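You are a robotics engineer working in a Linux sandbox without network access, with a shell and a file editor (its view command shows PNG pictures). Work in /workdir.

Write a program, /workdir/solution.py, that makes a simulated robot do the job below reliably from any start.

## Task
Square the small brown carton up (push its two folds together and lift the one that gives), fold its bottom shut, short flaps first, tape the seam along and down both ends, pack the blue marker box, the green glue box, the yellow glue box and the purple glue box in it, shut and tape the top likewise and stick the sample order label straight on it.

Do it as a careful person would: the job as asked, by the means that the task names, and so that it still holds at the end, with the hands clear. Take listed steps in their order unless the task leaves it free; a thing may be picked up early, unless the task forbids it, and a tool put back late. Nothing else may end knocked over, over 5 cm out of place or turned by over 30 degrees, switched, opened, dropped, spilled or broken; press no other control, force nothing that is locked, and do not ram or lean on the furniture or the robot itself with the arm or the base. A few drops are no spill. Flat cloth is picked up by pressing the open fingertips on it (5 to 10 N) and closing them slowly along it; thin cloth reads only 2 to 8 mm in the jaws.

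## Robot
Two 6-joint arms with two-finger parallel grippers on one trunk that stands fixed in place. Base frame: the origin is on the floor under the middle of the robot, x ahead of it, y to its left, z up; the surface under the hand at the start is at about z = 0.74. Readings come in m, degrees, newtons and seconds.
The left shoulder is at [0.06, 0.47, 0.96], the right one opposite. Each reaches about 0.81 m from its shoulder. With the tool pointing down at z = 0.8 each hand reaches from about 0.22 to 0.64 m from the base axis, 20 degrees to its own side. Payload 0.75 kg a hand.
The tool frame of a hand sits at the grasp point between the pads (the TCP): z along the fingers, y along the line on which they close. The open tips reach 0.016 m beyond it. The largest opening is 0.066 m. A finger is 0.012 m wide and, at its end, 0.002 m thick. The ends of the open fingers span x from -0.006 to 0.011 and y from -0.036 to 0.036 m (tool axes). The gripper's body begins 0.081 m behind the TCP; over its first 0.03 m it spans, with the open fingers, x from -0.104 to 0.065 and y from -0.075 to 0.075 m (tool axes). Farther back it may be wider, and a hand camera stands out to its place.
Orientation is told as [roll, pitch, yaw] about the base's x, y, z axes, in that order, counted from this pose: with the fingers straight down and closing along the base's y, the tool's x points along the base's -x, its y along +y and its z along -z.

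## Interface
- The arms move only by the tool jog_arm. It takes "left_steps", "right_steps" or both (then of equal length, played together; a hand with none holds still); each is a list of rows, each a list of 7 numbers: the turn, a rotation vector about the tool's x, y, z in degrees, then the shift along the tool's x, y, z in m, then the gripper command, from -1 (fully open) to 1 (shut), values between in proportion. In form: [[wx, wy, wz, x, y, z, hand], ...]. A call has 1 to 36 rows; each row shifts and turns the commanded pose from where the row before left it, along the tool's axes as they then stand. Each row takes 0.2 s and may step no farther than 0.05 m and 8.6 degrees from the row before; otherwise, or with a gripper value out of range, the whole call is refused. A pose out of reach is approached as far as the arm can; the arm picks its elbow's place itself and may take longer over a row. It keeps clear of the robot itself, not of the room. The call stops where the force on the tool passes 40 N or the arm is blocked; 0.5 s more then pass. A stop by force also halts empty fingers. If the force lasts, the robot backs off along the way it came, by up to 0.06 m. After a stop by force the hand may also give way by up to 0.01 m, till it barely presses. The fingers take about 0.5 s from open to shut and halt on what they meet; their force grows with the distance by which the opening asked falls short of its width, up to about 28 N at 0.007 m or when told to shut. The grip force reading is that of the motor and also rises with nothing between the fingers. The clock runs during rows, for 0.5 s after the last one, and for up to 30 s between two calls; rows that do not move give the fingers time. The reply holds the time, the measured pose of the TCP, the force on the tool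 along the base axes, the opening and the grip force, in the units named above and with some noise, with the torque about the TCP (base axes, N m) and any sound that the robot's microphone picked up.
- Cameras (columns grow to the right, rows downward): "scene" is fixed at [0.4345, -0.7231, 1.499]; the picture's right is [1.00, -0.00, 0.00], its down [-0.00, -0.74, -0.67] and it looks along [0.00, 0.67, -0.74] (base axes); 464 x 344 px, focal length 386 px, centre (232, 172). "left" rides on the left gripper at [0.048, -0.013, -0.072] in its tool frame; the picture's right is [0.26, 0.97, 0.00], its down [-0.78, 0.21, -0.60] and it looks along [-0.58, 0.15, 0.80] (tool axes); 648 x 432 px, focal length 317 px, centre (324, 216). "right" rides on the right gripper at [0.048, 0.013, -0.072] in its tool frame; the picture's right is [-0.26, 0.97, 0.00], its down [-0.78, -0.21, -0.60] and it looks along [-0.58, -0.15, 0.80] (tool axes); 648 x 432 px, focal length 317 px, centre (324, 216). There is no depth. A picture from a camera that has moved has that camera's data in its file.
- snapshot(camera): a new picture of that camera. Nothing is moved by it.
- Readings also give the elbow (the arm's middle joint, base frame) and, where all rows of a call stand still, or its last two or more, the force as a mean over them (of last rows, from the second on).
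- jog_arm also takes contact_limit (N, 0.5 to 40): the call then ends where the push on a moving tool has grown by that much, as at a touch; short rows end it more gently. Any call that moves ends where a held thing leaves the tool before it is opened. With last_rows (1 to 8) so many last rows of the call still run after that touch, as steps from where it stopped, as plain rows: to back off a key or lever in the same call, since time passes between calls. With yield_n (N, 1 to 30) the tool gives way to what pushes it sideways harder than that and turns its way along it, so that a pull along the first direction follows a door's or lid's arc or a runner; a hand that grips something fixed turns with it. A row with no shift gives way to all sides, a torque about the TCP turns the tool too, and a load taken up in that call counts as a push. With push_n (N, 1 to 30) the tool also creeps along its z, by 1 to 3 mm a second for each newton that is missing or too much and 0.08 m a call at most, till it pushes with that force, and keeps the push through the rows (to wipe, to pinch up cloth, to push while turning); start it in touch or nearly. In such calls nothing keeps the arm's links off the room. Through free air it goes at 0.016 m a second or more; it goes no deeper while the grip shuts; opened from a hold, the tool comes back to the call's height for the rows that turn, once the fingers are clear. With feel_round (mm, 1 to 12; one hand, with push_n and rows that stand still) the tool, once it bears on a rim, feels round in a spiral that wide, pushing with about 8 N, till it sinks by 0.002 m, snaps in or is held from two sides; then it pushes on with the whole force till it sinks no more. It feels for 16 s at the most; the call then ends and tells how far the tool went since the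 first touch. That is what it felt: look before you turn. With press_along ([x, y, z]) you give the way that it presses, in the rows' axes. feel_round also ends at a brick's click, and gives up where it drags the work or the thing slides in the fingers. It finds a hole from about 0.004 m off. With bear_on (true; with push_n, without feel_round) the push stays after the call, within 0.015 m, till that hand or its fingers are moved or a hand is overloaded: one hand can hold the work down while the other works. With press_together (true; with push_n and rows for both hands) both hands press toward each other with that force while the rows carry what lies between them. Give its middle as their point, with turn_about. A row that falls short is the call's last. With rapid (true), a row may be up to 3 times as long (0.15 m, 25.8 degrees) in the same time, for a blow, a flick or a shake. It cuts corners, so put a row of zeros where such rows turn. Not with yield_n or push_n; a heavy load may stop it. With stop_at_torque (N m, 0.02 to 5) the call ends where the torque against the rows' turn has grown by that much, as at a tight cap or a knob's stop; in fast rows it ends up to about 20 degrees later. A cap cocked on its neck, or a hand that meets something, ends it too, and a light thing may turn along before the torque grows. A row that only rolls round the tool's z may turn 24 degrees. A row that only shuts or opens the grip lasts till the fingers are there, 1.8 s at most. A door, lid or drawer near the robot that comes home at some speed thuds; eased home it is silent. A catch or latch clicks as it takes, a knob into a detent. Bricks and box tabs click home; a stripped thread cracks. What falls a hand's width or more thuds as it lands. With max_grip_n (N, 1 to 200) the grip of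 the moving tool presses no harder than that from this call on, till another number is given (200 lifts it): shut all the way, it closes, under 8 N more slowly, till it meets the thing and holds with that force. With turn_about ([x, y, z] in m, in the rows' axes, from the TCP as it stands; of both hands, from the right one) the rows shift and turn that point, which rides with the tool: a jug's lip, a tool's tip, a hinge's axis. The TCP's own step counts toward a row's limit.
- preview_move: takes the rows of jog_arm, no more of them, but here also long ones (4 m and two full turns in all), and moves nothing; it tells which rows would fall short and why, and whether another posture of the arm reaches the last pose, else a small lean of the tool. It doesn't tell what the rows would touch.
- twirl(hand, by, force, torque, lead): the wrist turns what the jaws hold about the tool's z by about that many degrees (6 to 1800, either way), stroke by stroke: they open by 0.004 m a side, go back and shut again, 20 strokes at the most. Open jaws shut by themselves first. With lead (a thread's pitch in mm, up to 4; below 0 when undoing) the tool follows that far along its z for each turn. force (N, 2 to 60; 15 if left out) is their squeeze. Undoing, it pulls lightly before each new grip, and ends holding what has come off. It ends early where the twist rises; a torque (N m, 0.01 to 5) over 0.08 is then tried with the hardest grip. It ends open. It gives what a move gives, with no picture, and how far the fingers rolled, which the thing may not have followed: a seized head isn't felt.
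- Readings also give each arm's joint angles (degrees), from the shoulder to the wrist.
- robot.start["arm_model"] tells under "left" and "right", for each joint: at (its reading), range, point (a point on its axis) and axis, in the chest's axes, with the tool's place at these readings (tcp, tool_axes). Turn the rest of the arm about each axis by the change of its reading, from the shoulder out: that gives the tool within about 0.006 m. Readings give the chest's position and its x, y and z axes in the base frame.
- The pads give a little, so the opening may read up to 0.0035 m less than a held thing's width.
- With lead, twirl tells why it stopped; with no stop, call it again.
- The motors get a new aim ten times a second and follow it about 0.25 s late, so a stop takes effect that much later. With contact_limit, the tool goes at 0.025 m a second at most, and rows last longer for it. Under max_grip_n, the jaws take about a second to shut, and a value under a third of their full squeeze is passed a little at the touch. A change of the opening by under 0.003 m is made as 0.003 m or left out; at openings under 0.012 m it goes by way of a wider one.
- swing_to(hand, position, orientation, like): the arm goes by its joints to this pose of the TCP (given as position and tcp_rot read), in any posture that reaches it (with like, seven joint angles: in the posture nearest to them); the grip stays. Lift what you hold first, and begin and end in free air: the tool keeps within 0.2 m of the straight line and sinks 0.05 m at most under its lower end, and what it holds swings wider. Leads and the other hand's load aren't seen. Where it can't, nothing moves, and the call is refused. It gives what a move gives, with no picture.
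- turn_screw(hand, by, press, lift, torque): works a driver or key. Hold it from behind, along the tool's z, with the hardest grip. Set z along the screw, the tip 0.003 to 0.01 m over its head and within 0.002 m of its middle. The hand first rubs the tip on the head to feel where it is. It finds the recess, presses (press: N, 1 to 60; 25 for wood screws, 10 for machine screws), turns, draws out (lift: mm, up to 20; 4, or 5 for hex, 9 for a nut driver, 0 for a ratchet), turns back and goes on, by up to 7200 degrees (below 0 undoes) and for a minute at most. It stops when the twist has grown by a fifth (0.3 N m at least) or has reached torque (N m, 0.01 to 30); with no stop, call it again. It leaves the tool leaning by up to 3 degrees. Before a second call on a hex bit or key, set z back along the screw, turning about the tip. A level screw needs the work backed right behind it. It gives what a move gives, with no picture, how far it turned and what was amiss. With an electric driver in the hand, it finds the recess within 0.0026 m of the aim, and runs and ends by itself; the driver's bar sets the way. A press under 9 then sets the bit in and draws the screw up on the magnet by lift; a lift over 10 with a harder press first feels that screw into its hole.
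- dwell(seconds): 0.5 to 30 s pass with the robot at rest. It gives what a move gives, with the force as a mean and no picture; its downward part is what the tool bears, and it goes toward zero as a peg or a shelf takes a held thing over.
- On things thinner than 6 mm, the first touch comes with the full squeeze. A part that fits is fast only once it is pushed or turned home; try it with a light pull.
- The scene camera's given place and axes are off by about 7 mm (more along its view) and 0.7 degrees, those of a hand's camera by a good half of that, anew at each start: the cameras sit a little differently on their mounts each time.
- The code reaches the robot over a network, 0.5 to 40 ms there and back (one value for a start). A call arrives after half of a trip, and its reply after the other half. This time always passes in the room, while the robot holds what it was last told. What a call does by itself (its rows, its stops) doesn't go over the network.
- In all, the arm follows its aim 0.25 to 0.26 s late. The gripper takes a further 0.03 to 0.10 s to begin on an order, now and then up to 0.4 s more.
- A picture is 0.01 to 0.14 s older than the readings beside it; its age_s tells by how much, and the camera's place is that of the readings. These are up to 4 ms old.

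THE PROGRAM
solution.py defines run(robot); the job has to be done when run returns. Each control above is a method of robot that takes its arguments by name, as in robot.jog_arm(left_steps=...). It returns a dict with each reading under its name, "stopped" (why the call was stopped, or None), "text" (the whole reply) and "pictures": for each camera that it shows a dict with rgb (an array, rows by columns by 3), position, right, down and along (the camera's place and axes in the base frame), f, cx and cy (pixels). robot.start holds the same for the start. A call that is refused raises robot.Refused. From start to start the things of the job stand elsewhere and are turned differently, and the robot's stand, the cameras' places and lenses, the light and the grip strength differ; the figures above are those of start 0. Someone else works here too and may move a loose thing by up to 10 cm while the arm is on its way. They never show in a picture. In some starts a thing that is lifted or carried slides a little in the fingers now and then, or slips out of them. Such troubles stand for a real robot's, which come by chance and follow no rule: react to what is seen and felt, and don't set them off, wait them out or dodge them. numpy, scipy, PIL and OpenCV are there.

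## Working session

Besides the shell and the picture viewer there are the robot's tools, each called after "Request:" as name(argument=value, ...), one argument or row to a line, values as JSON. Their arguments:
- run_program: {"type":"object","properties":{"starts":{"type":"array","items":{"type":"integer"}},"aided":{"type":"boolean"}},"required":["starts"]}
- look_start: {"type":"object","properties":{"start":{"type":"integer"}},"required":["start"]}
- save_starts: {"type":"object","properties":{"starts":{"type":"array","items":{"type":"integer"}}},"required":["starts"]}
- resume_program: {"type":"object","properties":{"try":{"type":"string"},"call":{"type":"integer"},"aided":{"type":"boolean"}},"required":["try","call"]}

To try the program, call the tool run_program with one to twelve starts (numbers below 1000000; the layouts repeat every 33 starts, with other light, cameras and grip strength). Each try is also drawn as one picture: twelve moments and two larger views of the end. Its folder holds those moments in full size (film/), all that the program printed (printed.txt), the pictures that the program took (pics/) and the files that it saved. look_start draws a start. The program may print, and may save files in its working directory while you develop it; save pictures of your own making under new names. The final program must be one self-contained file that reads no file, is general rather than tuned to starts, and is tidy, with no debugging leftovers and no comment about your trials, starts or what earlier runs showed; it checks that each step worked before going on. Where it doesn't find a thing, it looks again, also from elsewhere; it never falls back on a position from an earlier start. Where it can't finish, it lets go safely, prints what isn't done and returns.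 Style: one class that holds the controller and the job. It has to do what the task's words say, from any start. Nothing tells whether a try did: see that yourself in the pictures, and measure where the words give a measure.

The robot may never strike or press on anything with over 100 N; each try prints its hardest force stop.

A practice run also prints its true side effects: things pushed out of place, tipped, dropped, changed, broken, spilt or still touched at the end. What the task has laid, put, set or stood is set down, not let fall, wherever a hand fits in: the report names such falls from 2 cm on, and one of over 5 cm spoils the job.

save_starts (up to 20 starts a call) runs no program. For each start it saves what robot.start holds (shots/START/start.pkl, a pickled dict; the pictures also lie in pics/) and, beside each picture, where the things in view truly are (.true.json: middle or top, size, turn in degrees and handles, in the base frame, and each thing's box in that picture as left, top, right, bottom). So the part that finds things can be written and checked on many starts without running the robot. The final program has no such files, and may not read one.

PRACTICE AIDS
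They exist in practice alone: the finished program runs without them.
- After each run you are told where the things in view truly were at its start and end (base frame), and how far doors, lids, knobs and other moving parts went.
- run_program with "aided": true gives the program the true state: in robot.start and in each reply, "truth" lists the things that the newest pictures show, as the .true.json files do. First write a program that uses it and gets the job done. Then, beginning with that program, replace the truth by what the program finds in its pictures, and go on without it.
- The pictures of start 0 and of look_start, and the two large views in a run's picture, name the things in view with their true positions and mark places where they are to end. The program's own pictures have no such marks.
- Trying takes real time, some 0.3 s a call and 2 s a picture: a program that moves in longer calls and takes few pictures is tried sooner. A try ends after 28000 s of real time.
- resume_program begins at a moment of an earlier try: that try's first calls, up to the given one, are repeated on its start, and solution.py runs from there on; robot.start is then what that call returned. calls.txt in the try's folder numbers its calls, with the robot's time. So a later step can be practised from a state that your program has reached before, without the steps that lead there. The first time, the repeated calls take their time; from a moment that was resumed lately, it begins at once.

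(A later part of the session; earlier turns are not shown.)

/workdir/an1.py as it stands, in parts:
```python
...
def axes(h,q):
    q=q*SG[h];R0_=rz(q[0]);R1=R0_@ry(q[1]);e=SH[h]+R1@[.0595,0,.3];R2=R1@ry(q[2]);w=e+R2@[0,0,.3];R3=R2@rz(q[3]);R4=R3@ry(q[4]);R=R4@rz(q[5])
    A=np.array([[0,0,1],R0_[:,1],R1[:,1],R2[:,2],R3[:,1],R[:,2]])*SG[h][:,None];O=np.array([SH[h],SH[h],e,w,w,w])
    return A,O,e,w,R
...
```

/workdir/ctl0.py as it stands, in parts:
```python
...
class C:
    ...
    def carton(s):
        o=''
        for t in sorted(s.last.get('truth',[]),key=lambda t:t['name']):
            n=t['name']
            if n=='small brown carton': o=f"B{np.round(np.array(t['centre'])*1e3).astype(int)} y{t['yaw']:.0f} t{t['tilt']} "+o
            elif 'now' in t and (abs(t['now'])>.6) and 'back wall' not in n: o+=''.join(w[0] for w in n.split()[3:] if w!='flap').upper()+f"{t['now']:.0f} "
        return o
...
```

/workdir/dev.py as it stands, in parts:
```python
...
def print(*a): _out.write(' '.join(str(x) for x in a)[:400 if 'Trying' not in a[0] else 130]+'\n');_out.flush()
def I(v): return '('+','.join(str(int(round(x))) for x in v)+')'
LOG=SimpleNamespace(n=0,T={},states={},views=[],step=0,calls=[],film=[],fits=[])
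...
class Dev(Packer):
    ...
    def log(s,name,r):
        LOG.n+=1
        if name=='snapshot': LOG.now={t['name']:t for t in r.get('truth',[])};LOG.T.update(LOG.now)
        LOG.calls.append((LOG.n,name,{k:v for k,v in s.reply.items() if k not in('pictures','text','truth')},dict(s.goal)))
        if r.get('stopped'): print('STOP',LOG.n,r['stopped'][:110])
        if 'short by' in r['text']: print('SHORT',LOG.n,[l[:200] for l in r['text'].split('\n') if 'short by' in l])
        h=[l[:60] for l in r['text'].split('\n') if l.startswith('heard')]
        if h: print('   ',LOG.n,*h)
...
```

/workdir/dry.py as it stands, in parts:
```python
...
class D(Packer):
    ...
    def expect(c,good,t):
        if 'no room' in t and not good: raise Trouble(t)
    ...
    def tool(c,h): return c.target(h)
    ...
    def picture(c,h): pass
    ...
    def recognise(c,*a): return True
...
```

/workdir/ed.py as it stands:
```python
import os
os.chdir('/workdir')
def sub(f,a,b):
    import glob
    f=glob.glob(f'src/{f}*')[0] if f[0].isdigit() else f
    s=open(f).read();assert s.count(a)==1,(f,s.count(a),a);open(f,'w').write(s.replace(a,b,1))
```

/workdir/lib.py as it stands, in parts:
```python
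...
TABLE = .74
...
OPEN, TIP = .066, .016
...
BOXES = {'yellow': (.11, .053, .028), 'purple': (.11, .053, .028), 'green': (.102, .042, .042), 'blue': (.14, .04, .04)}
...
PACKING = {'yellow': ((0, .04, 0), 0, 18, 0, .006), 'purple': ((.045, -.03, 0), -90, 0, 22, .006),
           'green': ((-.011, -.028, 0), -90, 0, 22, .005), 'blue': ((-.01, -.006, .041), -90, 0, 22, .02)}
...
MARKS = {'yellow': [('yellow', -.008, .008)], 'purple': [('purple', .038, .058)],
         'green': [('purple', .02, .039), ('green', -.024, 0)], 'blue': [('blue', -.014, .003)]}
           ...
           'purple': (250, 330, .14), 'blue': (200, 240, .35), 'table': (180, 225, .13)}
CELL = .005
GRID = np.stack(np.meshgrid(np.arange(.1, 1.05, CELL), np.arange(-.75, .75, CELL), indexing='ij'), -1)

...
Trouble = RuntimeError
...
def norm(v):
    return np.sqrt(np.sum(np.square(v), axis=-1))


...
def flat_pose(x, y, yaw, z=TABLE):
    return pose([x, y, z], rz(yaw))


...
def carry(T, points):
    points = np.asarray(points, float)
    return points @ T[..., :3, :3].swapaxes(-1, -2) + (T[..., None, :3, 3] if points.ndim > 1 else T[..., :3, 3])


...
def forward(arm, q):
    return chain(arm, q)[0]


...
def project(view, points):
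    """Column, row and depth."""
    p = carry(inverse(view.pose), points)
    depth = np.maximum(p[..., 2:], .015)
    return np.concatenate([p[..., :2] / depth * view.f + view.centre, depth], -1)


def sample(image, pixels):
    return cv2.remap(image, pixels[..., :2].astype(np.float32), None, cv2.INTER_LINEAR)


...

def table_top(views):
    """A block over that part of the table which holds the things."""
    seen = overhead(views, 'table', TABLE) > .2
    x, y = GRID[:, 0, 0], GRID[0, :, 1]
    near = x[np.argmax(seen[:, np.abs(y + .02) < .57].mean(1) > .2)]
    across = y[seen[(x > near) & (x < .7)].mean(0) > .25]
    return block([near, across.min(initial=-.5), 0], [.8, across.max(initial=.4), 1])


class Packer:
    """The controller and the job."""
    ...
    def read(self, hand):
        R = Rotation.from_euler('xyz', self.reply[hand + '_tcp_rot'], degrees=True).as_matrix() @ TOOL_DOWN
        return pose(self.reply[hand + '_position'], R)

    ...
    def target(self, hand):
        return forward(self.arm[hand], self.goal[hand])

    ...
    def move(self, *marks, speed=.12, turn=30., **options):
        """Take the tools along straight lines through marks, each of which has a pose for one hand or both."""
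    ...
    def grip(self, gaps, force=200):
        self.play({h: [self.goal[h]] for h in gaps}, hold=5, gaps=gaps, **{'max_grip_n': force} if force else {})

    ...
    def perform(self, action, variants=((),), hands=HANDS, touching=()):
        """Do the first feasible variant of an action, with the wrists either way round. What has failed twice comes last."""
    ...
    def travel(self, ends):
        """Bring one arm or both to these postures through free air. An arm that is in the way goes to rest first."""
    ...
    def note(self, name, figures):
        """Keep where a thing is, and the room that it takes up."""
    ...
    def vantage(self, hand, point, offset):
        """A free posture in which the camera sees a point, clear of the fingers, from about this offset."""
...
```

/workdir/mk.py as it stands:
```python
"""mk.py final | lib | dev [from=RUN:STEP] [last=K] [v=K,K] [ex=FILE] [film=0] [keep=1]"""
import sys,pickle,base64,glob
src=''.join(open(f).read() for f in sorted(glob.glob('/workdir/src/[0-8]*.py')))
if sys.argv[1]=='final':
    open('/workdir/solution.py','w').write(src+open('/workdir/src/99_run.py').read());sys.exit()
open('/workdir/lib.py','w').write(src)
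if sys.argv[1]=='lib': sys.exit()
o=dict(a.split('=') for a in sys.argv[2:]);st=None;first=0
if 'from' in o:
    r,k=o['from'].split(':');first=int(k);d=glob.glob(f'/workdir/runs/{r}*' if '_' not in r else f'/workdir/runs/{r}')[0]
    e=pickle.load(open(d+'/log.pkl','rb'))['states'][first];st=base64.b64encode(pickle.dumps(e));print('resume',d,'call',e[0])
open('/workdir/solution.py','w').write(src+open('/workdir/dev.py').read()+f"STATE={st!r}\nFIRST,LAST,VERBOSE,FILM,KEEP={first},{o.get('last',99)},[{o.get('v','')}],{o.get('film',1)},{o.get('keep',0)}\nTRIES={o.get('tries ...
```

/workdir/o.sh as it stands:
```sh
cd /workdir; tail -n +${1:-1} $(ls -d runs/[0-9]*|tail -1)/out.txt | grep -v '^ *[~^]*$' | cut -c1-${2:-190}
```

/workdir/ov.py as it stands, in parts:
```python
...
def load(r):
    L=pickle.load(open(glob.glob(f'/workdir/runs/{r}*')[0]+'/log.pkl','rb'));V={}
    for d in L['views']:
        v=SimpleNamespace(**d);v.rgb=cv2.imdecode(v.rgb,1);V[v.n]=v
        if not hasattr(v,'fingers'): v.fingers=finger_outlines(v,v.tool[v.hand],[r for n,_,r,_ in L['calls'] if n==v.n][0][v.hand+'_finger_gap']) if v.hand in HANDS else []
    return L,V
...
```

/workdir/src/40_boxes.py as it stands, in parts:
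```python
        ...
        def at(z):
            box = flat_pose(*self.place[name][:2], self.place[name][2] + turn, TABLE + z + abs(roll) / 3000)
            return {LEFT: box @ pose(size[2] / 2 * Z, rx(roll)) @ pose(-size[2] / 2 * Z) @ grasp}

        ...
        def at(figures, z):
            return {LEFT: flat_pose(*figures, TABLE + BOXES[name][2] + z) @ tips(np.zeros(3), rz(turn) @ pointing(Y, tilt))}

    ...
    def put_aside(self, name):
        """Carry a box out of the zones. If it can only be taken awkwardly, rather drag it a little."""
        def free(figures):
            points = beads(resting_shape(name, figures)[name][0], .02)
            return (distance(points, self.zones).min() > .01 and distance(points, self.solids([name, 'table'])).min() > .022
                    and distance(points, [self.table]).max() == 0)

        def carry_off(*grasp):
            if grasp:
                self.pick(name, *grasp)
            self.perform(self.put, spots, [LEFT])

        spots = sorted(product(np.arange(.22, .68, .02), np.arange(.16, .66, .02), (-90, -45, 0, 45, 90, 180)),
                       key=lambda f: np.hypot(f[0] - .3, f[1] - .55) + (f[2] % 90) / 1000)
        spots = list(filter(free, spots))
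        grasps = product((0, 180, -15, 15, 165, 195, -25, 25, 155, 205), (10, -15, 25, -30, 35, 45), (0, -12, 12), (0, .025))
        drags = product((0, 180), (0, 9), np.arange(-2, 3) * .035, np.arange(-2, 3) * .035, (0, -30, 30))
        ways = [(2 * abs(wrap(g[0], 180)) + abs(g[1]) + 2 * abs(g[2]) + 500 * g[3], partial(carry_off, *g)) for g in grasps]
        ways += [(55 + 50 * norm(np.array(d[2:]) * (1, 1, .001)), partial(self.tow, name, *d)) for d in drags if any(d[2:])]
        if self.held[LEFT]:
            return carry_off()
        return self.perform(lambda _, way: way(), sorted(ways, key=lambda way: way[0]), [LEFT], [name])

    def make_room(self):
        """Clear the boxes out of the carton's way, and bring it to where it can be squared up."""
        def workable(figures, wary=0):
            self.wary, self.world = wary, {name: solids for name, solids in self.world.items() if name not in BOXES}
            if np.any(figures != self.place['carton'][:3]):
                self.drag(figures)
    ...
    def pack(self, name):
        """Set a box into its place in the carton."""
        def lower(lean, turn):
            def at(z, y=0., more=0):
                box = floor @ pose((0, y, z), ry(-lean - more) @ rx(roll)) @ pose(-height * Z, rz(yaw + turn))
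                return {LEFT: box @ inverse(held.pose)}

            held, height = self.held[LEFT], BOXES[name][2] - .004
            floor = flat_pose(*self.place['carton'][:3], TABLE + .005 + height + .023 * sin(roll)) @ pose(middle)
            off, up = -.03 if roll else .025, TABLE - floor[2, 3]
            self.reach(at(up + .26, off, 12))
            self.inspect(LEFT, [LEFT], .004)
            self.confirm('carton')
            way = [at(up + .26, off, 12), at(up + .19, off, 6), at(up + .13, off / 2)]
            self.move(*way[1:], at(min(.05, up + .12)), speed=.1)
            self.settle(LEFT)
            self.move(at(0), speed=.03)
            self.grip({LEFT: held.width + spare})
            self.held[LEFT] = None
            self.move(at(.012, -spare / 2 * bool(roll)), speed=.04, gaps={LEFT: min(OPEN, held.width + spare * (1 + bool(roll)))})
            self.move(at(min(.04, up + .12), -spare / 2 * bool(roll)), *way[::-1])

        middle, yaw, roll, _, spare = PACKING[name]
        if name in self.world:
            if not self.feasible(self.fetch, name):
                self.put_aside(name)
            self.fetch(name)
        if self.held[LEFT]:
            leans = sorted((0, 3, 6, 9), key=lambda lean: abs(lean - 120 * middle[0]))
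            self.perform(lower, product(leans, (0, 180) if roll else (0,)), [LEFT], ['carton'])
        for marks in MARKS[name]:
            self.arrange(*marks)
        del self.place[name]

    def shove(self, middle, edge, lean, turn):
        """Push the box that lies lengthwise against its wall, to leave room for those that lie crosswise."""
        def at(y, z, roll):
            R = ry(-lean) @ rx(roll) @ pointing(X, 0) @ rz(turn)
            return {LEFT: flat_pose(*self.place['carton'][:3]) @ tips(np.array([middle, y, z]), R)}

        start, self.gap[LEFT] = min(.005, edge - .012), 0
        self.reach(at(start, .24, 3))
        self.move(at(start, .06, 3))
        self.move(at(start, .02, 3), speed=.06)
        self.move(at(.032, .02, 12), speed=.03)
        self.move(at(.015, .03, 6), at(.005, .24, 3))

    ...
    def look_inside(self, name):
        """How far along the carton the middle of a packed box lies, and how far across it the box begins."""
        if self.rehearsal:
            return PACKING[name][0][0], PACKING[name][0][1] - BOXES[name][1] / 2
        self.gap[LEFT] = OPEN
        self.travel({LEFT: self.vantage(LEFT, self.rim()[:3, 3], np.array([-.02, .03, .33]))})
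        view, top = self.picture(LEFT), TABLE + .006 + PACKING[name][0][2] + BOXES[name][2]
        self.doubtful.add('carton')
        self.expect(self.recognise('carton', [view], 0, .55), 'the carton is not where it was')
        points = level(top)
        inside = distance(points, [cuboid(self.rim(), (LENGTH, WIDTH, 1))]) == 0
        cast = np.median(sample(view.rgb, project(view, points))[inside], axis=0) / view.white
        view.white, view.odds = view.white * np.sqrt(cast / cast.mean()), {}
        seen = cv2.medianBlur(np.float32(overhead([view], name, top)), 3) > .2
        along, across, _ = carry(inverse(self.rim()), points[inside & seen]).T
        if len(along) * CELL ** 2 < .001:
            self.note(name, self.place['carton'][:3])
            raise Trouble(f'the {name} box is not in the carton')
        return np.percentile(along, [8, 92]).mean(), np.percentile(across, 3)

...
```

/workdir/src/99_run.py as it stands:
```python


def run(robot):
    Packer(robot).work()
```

```bash
cd /workdir && cat > t_lo.py <<'E'
import lib,pickle,glob
from lib import *
for f in sorted(glob.glob('runs/1[12][0-9]_*/log.pkl')):
    L=pickle.load(open(f,'rb'))
    if 14 not in L['states'] or 10 not in L['states']: continue
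    arm=pickle.loads(L['states'][10][1])['arm'][LEFT];C=[c for c in L['calls'] if L['states'][10][0]<c[0]<L['states'][14][0]];o=''
    for a,b in zip(C,C[1:]):
        ga,gb=a[2]['left_finger_gap'],b[2]['left_finger_gap'];T=forward(arm,np.delete(a[2]['left_joint angles'],2));G=forward(arm,a[3][LEFT])
        if a[2]['left_grasp_force']>8 and b[2]['left_grasp_force']<6 and gb>ga+.002 and ga>.03 and G[1,3]<.15 and G[2,3]<.86: o+=f" {ga*1e3:.0f}:{(T-G)[2,3]*1e3:3.0f},{a[2]['left_ft_force'][2]:3.0f}N"
    print(f[5:17],o)
E
python3 t_lo.py
```

```text
110_start109  52:  8, 11N 53:  5,  5N 43:  2,  2N 39: -0,  2N
110_start112  51:  3,  4N 54:  4,  5N 43: -1,  2N 39:  2,  0N
110_start114  52:  8, 10N 52:  3,  6N 41: -1,  0N 39: -1,  1N
112_start117  52:  6,  8N 52:  3,  2N 42:  1,  3N 39: -1,  0N
112_start118  52: 10, 10N 52:  3,  5N 41:  0,  2N 39: -1,  2N
112_start126  52:  2,  4N 52:  4,  1N 41:  0,  1N 41:  1,  3N
114_start119  52:  4,  3N 54:  4,  5N 41:  2,  0N 39:  1,  2N
114_start131  54:  4,  5N 52:  2,  5N 41:  1,  5N 39: -0,  1N
114_start137  52:  1,  4N 54:  6,  1N 41:  3,  2N 39: -2,  2N
114_start159  52:  3,  4N 52:  1,  3N 41:  2,  2N 40:  0,  2N
118_start200  52:  9,  9N 52:  2,  4N 41: -1,  1N 39:  2,  2N
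118_start204  52:  4,  6N 52:  2,  5N 41:  0,  1N 39:  1,  1N
118_start205  52:  5,  5N 52:  3,  6N 41:  0,  2N 40:  2,  2N
118_start207  52:  5,  6N 52:  2,  3N 41:  1,  1N 41:  0,  2N
119_start210  52:  8,  7N 52:  2,  4N 41: -1,  0N 41:  1,  1N
119_start212  52:  9, 10N 54:  7,  4N 41:  1,  1N 39:  0,  2N
119_start214  52:  3,  5N 52:  3,  4N 43:  1,  3N 39: -1,  1N
119_start216  52:  2,  3N 52:  3,  6N 41:  2,  1N 39: -1,  0N
120_start219  52:  1,  4N 52:  3,  3N 43:  1,  2N 39:  3,  1N
120_start222  52:  5,  5N 53:  2,  4N 41:  0,  1N 39:  0,  2N
120_start223  52:  2,  3N 54:  4,  4N 41:  0,  1N 39:  3,  1N
120_start224  52:  8, 11N 52:  5,  6N 41: -0,  3N 39:  1,  3N
120_start226  52:  3,  2N 52: 16, 14N 40: 18, 18N 38: 10,  9N
120_start227  52:  6,  4N 52:  2,  3N 41:  2,  2N 40: -0,  1N
120_start228  52:  6,  3N 53:  3,  4N 43:  2,  2N 39: -0,  1N
```

```bash
cd /workdir && python3 - <<'E'
from ed import *
sub('00',"CELL = .005\n","""# Colours inside the carton: the logarithms of red and of blue over green, less those of the card.
TINTS = {'brown': (0, 0), 'yellow': (0, -.35), 'purple': (.1, .55), 'green': (-.5, .05), 'blue': (-.5, .6)}
CELL = .005
""")
sub('08','''def table_top(views):''','''def patch(view, plane, colour):
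    """The points, 2 mm apart, of the largest patch of a colour on a level plane inside the carton, in the plane's axes."""
    points = np.mgrid[-.118:.119:.002, -.086:.087:.002, 0:1].T[0]
    rgb = np.log(sample(cv2.GaussianBlur(view.rgb, (0, 0), 1), project(view, carry(plane, points))) + 8.)
    tint = rgb[..., ::2] - rgb[..., 1:2]
    nearest = norm(tint[..., None, :] - np.median(tint, axis=(0, 1)) - list(TINTS.values())).argmin(-1)
    seen = cv2.morphologyEx(cv2.medianBlur(np.uint8(nearest == list(TINTS).index(colour)), 3), cv2.MORPH_CLOSE, np.ones((7, 7)))
    count, labels = cv2.connectedComponents(seen)
    return max((points[labels == k] for k in range(1, count)), key=len, default=np.zeros((0, 3)))


def table_top(views):''')
s=open('src/40_boxes.py').read();k=s.index("        view, top = self.picture(LEFT), TABLE + .006")
open('src/40_boxes.py','w').write(s[:k]+'''        view, top = self.picture(LEFT), TABLE + .007 + PACKING[name][0][2] + BOXES[name][2]
        self.doubtful.add('carton')
        self.expect(self.recognise('carton', [view], 0, .55), 'the carton is not where it was')
        along, across, _ = patch(view, flat_pose(*self.place['carton'][:3], top), name).T
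        if len(along) < 300:
            self.note(name, self.place['carton'][:3])
            raise Trouble(f'the {name} box is not in the carton')
        return np.percentile(along, [5, 95]).mean(), np.percentile(across, 2)

    def arrange(self, name, low, high):
        """Nudge a packed box till its middle lies between two marks. Then shove the one that lies lengthwise against its wall."""
        shoved = False
        for _ in range(1 if self.rehearsal else 5):
            (middle, edge), slack = self.look_inside(name), .002 * (self.failures['arrange', name] // 3)
            if not low - slack <= middle <= high + slack:
                self.perform(partial(self.nudge, name, middle, (low + high) / 2),
                             [(lean, turn) for turn in (180, 0) for lean in (12, 20, 28, 6, 34)], [LEFT], ['carton'])
                shoved = False
            elif PACKING[name][1] == 0 and not (shoved and edge > .027 - slack):
                self.perform(partial(self.shove, middle, edge), product((0, 3, 6, 9), (0, 180)), [LEFT], ['carton'])
                shoved = True
            else:
                return
            self.failures['arrange', name] += 1
        self.expect(False, f'the {name} box does not get into its place')
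''')
sub('40','''            self.grip({LEFT: held.width + spare})
            self.held[LEFT] = None
            self.move(at(.012, -spare / 2 * bool(roll)), speed=.04, gaps={LEFT: min(OPEN, held.width + spare * (1 + bool(roll)))})
            self.move(at(min(.04, up + .12), -spare / 2 * bool(roll)), *way[::-1])
''','''            if not earlier or (self.tool(LEFT) - self.target(LEFT))[2, 3] < .011 + .002 * self.failures['landing']:
                self.grip({LEFT: held.width + spare})
                self.held[LEFT] = None
                self.move(at(.012, -wider / 2), speed=.04, gaps={LEFT: held.width + spare + wider})
            self.move(at(min(.04, up + .12), -wider / 2), *way[::-1])
''')
sub('40','''        middle, yaw, roll, _, spare = PACKING[name]
        if name in self.world:''','''        middle, yaw, roll, _, spare = PACKING[name]
        wider, earlier = spare * bool(roll), {'purple': ['yellow'], 'green': ['yellow', 'purple']}.get(name, [])
        if name in self.world:''')
sub('40','''        for marks in MARKS[name]:
            self.arrange(*marks)
''','''        if self.held[LEFT]:
            self.failures['landing'] += 1
            self.put_aside(name)
            for other in earlier:
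                self.arrange(*MARKS[other][0])
            raise Trouble(f'the {name} box lands on another one')
        for marks in MARKS[name]:
            self.arrange(*marks)
''')
sub('40','self.move(at(.032, .02, 12), speed=.03)','self.move(at(.034, .02, 12), speed=.03)')
sub('40','"""Set a box into its place in the carton."""','"""Set a box into its place in the carton. If it lands on another one, take it out again and clear its place."""')
E
python3 mk.py lib; python3 - <<'E'
import numpy as np
p=np.mgrid[-.118:.119:.002, -.086:.087:.002, 0:1].T[0];print(p.shape,p[0,0],p[-1,-1])
E
sed -i 's/^def packed.*/def packed(v,T,b): return patch(v,T,b)\ndef old(view,T,name):/; /^        if abs(S/d' t_in4.py; python3 t_in4.py; OMP_NUM_THREADS=1 python3 dry.py 0 12; sed -n '/def pack(self/,/del self.place/p' src/40_boxes.py
```

```text
(87, 119, 3) [-0.118 -0.086  0.   ] [0.118 0.086 0.   ]
yellow 53
[[ 97.6 101.  110.5 115.7 118.6]
 [ -7.3  -2.2   0.1   6.8   9.6]
 [ -7.2  -4.    1.2   5.1   6.6]]
purple 153
[[ 96.9 101.6 104.8 113.4 115.9]
 [ -7.1  -1.6   1.2   7.9  10.6]]
green 121
[[102.5 107.8 110.7 115.5 121.8]
 [ -7.1  -3.5  -0.2   6.4   9.7]]
blue 45
[[102.8 104.4 106.7 113.8 127.9]
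 [ -7.7  -3.4   0.2   6.1   8.2]]
 0 0.41,-0.03,-90 0.37,-0.05,-20 0.39,-0.06,-20 p b y Ttape the topr5 ok 11s
12 0.43,-0.05,-90 0.37,-0.05,-20 0.39,-0.06,-20 p y ok 7s
ok
    def pack(self, name):
        """Set a box into its place in the carton. If it lands on another one, take it out again and clear its place."""
        def lower(lean, turn):
            def at(z, y=0., more=0):
                box = floor @ pose((0, y, z), ry(-lean - more) @ rx(roll)) @ pose(-height * Z, rz(yaw + turn))
                return {LEFT: box @ inverse(held.pose)}

            held, height = self.held[LEFT], BOXES[name][2] - .004
            floor = flat_pose(*self.place['carton'][:3], TABLE + .005 + height + .023 * sin(roll)) @ pose(middle)
            off, up = -.03 if roll else .025, TABLE - floor[2, 3]
            self.reach(at(up + .26, off, 12))
            self.inspect(LEFT, [LEFT], .004)
            self.confirm('carton')
            way = [at(up + .26, off, 12), at(up + .19, off, 6), at(up + .13, off / 2)]
            self.move(*way[1:], at(min(.05, up + .12)), speed=.1)
            self.settle(LEFT)
            self.move(at(0), speed=.03)
            if not earlier or (self.tool(LEFT) - self.target(LEFT))[2, 3] < .011 + .002 * self.failures['landing']:
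                self.grip({LEFT: held.width + spare})
                self.held[LEFT] = None
                self.move(at(.012, -wider / 2), speed=.04, gaps={LEFT: held.width + spare + wider})
            self.move(at(min(.04, up + .12), -wider / 2), *way[::-1])

        middle, yaw, roll, _, spare = PACKING[name]
        wider, earlier = spare * bool(roll), {'purple': ['yellow'], 'green': ['yellow', 'purple']}.get(name, [])
        if name in self.world:
            if not self.feasible(self.fetch, name):
                self.put_aside(name)
            self.fetch(name)
        if self.held[LEFT]:
            leans = sorted((0, 3, 6, 9), key=lambda lean: abs(lean - 120 * middle[0]))
            self.perform(lower, product(leans, (0, 180) if roll else (0,)), [LEFT], ['carton'])
        if self.held[LEFT]:
            self.failures['landing'] += 1
            self.put_aside(name)
            for other in earlier:
                self.arrange(*MARKS[other][0])
            raise Trouble(f'the {name} box lands on another one')
        for marks in MARKS[name]:
            self.arrange(*marks)
        del self.place[name]
```

```bash
cd /workdir && cat > ex/y2.py <<'E'
# leave the yellow box unshoved, to try the recovery
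_ar=Packer.arrange
def _arr(s,n,*a):
    if LOG.step==10 and not s.rehearsal: s.look_inside(n);return
    return _ar(s,n,*a)
Dev.arrange=_arr
E
python3 mk.py dev from=120_start226:10 last=14 ex=ex/y2.py tries=6
```

```text
resume /workdir/runs/120_start226 call 293
```

Request:
resume_program(
  try="120_start226",
  call=293,
  aided=true,
)

```text
start 226: the program ran to its end; ended at 933 s after 196 calls; force stops 0; side effects: none; picture: runs/121_start226/film.png
truly, at the start (base frame, m): small brown carton middle [0.355, 0.025, 0.742], turned -85.0 degrees; blue marker box middle [0.601, 0.271, 0.76], turned 49.0 degrees; small brown carton inside top [0.31, 0.022, 0.828], turned -85.0 degrees; green glue box middle [0.583, 0.125, 0.761], turned -91.0 degrees; yellow glue box middle [0.412, 0.271, 0.754], turned 19.0 degrees; purple glue box middle [0.479, 0.426, 0.754], turned -122.0 degrees; sample order label middle [0.373, -0.329, 0.815], turned -104.0 degrees; small brown carton back wall middle [0.368, -0.144, 0.752], turned to 178.0 degrees (shut 90.0, open 0.0); small brown carton left wall middle [0.352, 0.06, 0.749], turned to 2.0 degrees (shut 90.0, open 0.0); small brown carton back bottom flap middle [0.275, -0.151, 0.752], turned to 0.0 degrees (shut 90.0, open 0.0); small brown carton front bottom flap middle [0.261, 0.018, 0.742], turned to 0.0 degrees (shut 90.0, open 0.0); small brown carton left bottom flap middle [0.262, 0.053, 0.749], turned to 0.0 degrees (shut 90.0, open 0.0); small brown carton back top flap middle [0.462, -0.137, 0.752], turned to 0.0 degrees (shut 90.0, open 0.0); small brown carton front top flap middle [0.448, 0.033, 0.742], turned to 0.0 degrees (shut 90.0, open 0.0); small brown carton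 left top flap middle [0.442, 0.068, 0.749], turned to 0.0 degrees (shut 90.0, open 0.0); label feeder middle [0.399, -0.335, 0.777], turned -104.0 degrees
truly, at the end (base frame, m): small brown carton middle [0.357, -0.138, 0.792], turned 159.0 degrees; blue marker box middle [0.372, -0.06, 0.807], turned -111.0 degrees; green glue box middle [0.357, -0.073, 0.767], turned -111.0 degrees; yellow glue box middle [0.406, -0.001, 0.761], turned -21.0 degrees; purple glue box middle [0.402, -0.092, 0.761], turned 69.0 degrees; sample order label middle [0.373, -0.329, 0.815], turned -104.0 degrees; small brown carton front top flap middle [0.352, -0.151, 0.884], turned to -19.0 degrees (shut 90.0, open 0.0); small brown carton back top flap middle [0.419, 0.041, 0.883], turned to -21.0 degrees (shut 90.0, open 0.0); small brown carton right top flap middle [0.311, -0.026, 0.829], turned to 104.1 degrees (shut 90.0, open 0.0); small brown carton back wall middle [0.413, 0.027, 0.792], turned to 92.1 degrees (shut 90.0, open 0.0); label feeder middle [0.399, -0.335, 0.777], turned -104.0 degrees; small brown carton left top flap middle [0.459, -0.085, 0.829], turned to 103.8 degrees (shut 90.0, open 0.0); small brown carton right wall middle [0.271, -0.012, 0.792], turned to 87.9 degrees (shut 90.0, open 0.0); small brown carton left wall middle [0.499, -0.099, 0.792], turned to 87.9 degrees (shut 90.0, open 0.0); small brown carton left bottom flap middle [0.458, -0.085, 0.746], turned to 89.9 degrees (shut 90.0, open 0.0); blue tape gun middle [0.409, -0.535, 0.769], turned 9.0 degrees
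truly, parts that move: small brown carton back wall turns from 90 (shut) to 0 (open) degrees: 178 at the start, 47.6 to 178 on the way, 92.1 at the end; small brown carton left wall turns from 90 (shut) to 0 (open) degrees: 2 at the start, 2 to 132.4 on the way, 87.9 at the end; small brown carton back bottom flap turns from 90 (shut) to 0 (open) degrees: 0 at the start, 0 to 90.6 on the way, 90.2 at the end; small brown carton front bottom flap turns from 90 (shut) to 0 (open) degrees: 0 at the start, 0 to 90.7 on the way, 90.2 at the end; small brown carton left bottom flap turns from 90 (shut) to 0 (open) degrees: 0 at the start, -0.4 to 172 on the way, 89.9 at the end; small brown carton back top flap turns from 90 (shut) to 0 (open) degrees: 0 at the start, -42.1 to 2 on the way, -21 at the end; small brown carton front top flap turns from 90 (shut) to 0 (open) degrees: 0 at the start, -38.5 to 3.2 on the way, -19 at the end; small brown carton left top flap turns from 90 (shut) to 0 (open) degrees: 0 at the start, -38.6 to 172 on the way, 103.8 at the end
```

```bash
cd /workdir && ./o.sh | grep -vE "conf|inspect" | cut -c1-140
```

```text
== 10 pack the yellow box n293 t570
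  do pick [0, 0, 0] [0]
  do lower [0, 0] [0]
  inside y=2,18 y(0,45,24,0,0)
[320] end B(344,-50,792) y153 t90 BB90 BT-21 FT-19 LT-19 LW88 RB92 RT-19 
== 11 pack the purple box n320 t612
  do pick [0, 22, 0] [0]
  do lower [6, 0] [0]
  do put [0.3, 0.52, 180] [0]
  inside y=1,20 y(0,48,22,1,0)
  do shove [0, 0] [0]
  inside y=2,30 y(0,58,22,0,0)
Trying to pack the purple box: the purple box lands on another one
  see 366 carton  (381,32,-26,91,-16,-22,-21,-20) moved(1,1,0) err(-2,2,1) 0.97 295
  see 371 purple  (300,525,180) moved(0,5,0) err(-5,4,1) 0.99 100
  do pick [0, 22, 0] [0]
  do lower [6, 0] [0]
  inside p=44,-84 y(0,59,21,0,0) p(44,-29,21,-89,0)
[396] end B(346,-49,792) y153 t90 BB90 BT-21 FT-19 LT-19 LW88 RB90 RT-19 
== 12 pack the green box n396 t764
  do pick [0, 22, 0] [0]
  do lower [0, 0] [0]
  inside p=45,-84 y(0,59,21,0,0) p(44,-29,21,-89,0) g(-15,-27,27,-90,5)
  do nudge [12, 180] [0]
  inside p=31,-84 y(-1,59,21,0,0) p(29,-28,21,-89,6) g(-20,-27,27,-89,6)
  inside g=-18,-74 y(-1,59,21,0,0) p(29,-28,21,-89,6) g(-20,-27,27,-89,6)
[429] end B(347,-49,792) y153 t90 BB90 BT-21 FT-19 LT-19 LW88 RB90 RT-19 
== 13 pack the blue box n429 t832
  do pick [0, 22, 0] [0]
Trying to pack the blue box: the blue is not where it was
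  see 446 blue  (643,325,50) moved(0,1,0) err(-3,5,0) 0.95 102
  do pick [0, 22, 0] [0]
  do lower [0, 0] [0]
  inside b=-10,-76 y(-1,59,21,0,0) p(29,-28,21,-90,6) g(-20,-27,27,-90,6) b(-11,-9,67,-90,6)
[474] end B(347,-49,792) y153 t90 BB90 BT-21 FT-19 LT-19 LW88 RB90 RT-19 
== 14 fold the short top flaps n474 t904
  do action [0, 18] [0, 0]
  see 487 carton  (385,-53,-20,91,-19,99,-21,100) moved(-1,2,0) err(0,2,1) 0.99 340
[489] end B(357,-138,792) y159 t90 BT-21 FT-19 LB90 LT104 LW88 RT104 
time 932.8 calls 489
```

```bash
cd /workdir && python3 - <<'E'
from ed import *
sub('40','edge > .027 - slack','edge > .025 - slack')
E
python3 mk.py lib; cat src/70_label.py
```

```text
    # ---- The label

    def take_label(self, turn, dip, yaw):
        """Pinch the end of the label that stands out from the feeder, and draw it off."""
        def at(back, x=0., z=0.):
            T = flat_pose(*self.place['label'], FEEDER_TOP - .001)
            return {RIGHT: T @ label_grasp(turn, dip, yaw, x - .042, z) @ pose(-back * Z)}

        clear, self.gap[RIGHT] = .025 + .025 * sin(yaw), .016 + .03 * sin(dip)
        self.reach(at(clear, -.004, .045))
        self.confirm('label')
        self.move(at(clear))
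        self.settle(RIGHT)
        self.move(at(0), speed=.04)
        self.settle(RIGHT)
        self.grip({RIGHT: 0})
        sheet = inverse(label_grasp(turn, 0, yaw)) @ pose(R=ry(DROOP)) @ pose(.041 * X)
        self.held[RIGHT] = SimpleNamespace(name='label', pose=sheet, **vars(EMPTY))
        self.move(at(0, -.006, .012), at(0, -.013, .06), at(0, -.018, .13), speed=.06)
        self.held[RIGHT].points = beads(cuboid(sheet, (*LABEL[:2], .02)))

    def label_place(self):
        return self.rim() @ pose((0, -.04, .002))

    def rubber(self, x, y, z):
        return {LEFT: self.label_place() @ corner(np.array([x, y, z]), pointing(-Y, 50))}

    def lay_label(self):
        """Lay the label on the right flap, far edge first, and hold it down with the left hand while the right lets go."""
        def at(a, dip, z=0.):
            T = self.label_place() @ pose((.057, 0, z) - .098 * ry(a) @ X, ry(dip + DROOP)) @ pose(.041 * X)
            return {RIGHT: T @ inverse(held.pose)}

        held, self.gap[LEFT] = self.held[RIGHT], OPEN
        self.reach(at(38, 25, .04))
        self.travel({LEFT: self.vantage(LEFT, self.label_place()[:3, 3], np.array([.05, .1, .3]))})
        self.confirm('carton', LEFT)
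        self.inspect(RIGHT, [LEFT], .003, droop=5)
        self.move(at(38, 25, .02))
        self.settle(RIGHT)
        self.move(at(38, 25), at(28, 28), at(18, 35), at(9, 40), speed=.03)
        self.held[RIGHT], self.gap[LEFT] = None, .03
        self.reach(self.rubber(.03, .08, .05))
        self.move(self.rubber(.03, 0, .03), self.rubber(.03, 0, .001), speed=.05)
        self.press({LEFT: -8 * Z})
        self.grip({RIGHT: .008})
        self.shift({RIGHT: self.rim()[:3, :3] @ (-.025, 0, .004)}, speed=.03)
        self.shift({RIGHT: .07 * Z - .1 * Y}, speed=.06)
        self.move(self.rubber(-.04, 0, .001), speed=.04)
        self.move(self.rubber(-.04, .05, .06), pushes={LEFT: 0 * Z})

    def find_label(self):
        """How the label lies on the carton, or None."""
        if self.rehearsal:
            return np.zeros(3)
        self.gap[LEFT] = OPEN
        self.park(RIGHT)
        for offset in (-.02, .05, .3), (-.1, .1, .35):
            self.travel({LEFT: self.vantage(LEFT, self.label_place()[:3, 3], np.array(offset))})
            view = self.confirm('carton', LEFT)
            found = fit([view], lambda f: posed_shape('label', self.label_place() @ flat_pose(*f, 0)), np.zeros(3),
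                        np.array([.02, .02, 10]))
            if found.share > .6 and found.count > 25:
                return found.figures
        return None

    def label(self):
        def action(*variant):
            self.take_label(*variant)
            self.perform(self.lay_label, touching=['carton'])

        if self.held[RIGHT]:
            self.perform(self.lay_label, touching=['carton'])
        elif not self.tries or self.find_label() is None:
            self.watch('label', [RIGHT])
            grasps = sorted(product((1, -1), (15, 22, 30, 38, 45), (0, 20, 40, 55)), key=lambda g: 2 * g[1] + g[2])
            self.perform(action, grasps, [RIGHT], ['label', 'feeder'])
        figures = self.find_label()
        self.expect(figures is not None, 'the label is not on the carton')
        self.expect(abs(figures[2]) < 8, 'the label is not straight')

    def rub_label(self):
        """Rub the label down along both sides, from its middle outward."""
        def action():
            self.gap[LEFT] = .03
            self.reach(self.rubber(0, .05, .06))
            self.confirm('carton')
            for y, x in product((-.022, .022), (.038, -.038)):
                self.move(self.rubber(0, y, .02), pushes={LEFT: 0 * Z})
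                self.move(self.rubber(0, y, .001), speed=.04, pushes={LEFT: -7 * Z})
                self.move(self.rubber(x, y, .001), speed=.04)
                self.move(self.rubber(x, y, .02), speed=.06, pushes={LEFT: 0 * Z})
            self.shift({LEFT: .05 * Z})

        self.perform(action, hands=[LEFT], touching=['carton'])
```

```bash
cd /workdir && cat > ex/look2.py <<'E'
def job(c):
    rim=c.rim();I=[]
    for h,pt,off in (RIGHT,(.12,0,-.04),(.2,-.12,.08)),(LEFT,(-.12,0,-.04),(-.13,.1,.2)),(RIGHT,(-.12,0,-.04),(-.12,-.12,.2)),(LEFT,(0,0,0),(0,.02,.25)):
        c.gap[h]=OPEN;c.travel({h:c.vantage(h,carry(rim,pt),rim[:3,:3]@np.array(off))});v=c.picture(h);I.append(v.rgb[...,::-1])
        for sx in -1,1:
            for z in 0,-.025,-.05,-.101:
                p=project(v,carry(rim,(sx*.122,.04,z)));I[-1]=cv2.circle(np.ascontiguousarray(I[-1]),(int(p[0]),int(p[1])),2,(0,0,255),-1) if sx*pt[0]>0 else I[-1]
    cv2.imwrite('ends.png',np.vstack([np.hstack(I[:2]),np.hstack(I[2:])]))
E
python3 mk.py dev from=120_start228:20 ex=ex/look2.py
```

```text
resume /workdir/runs/120_start228 call 551
```

```bash
cd /workdir && python3 mk.py final && wc -l solution.py
```

```text
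1943 solution.py
```

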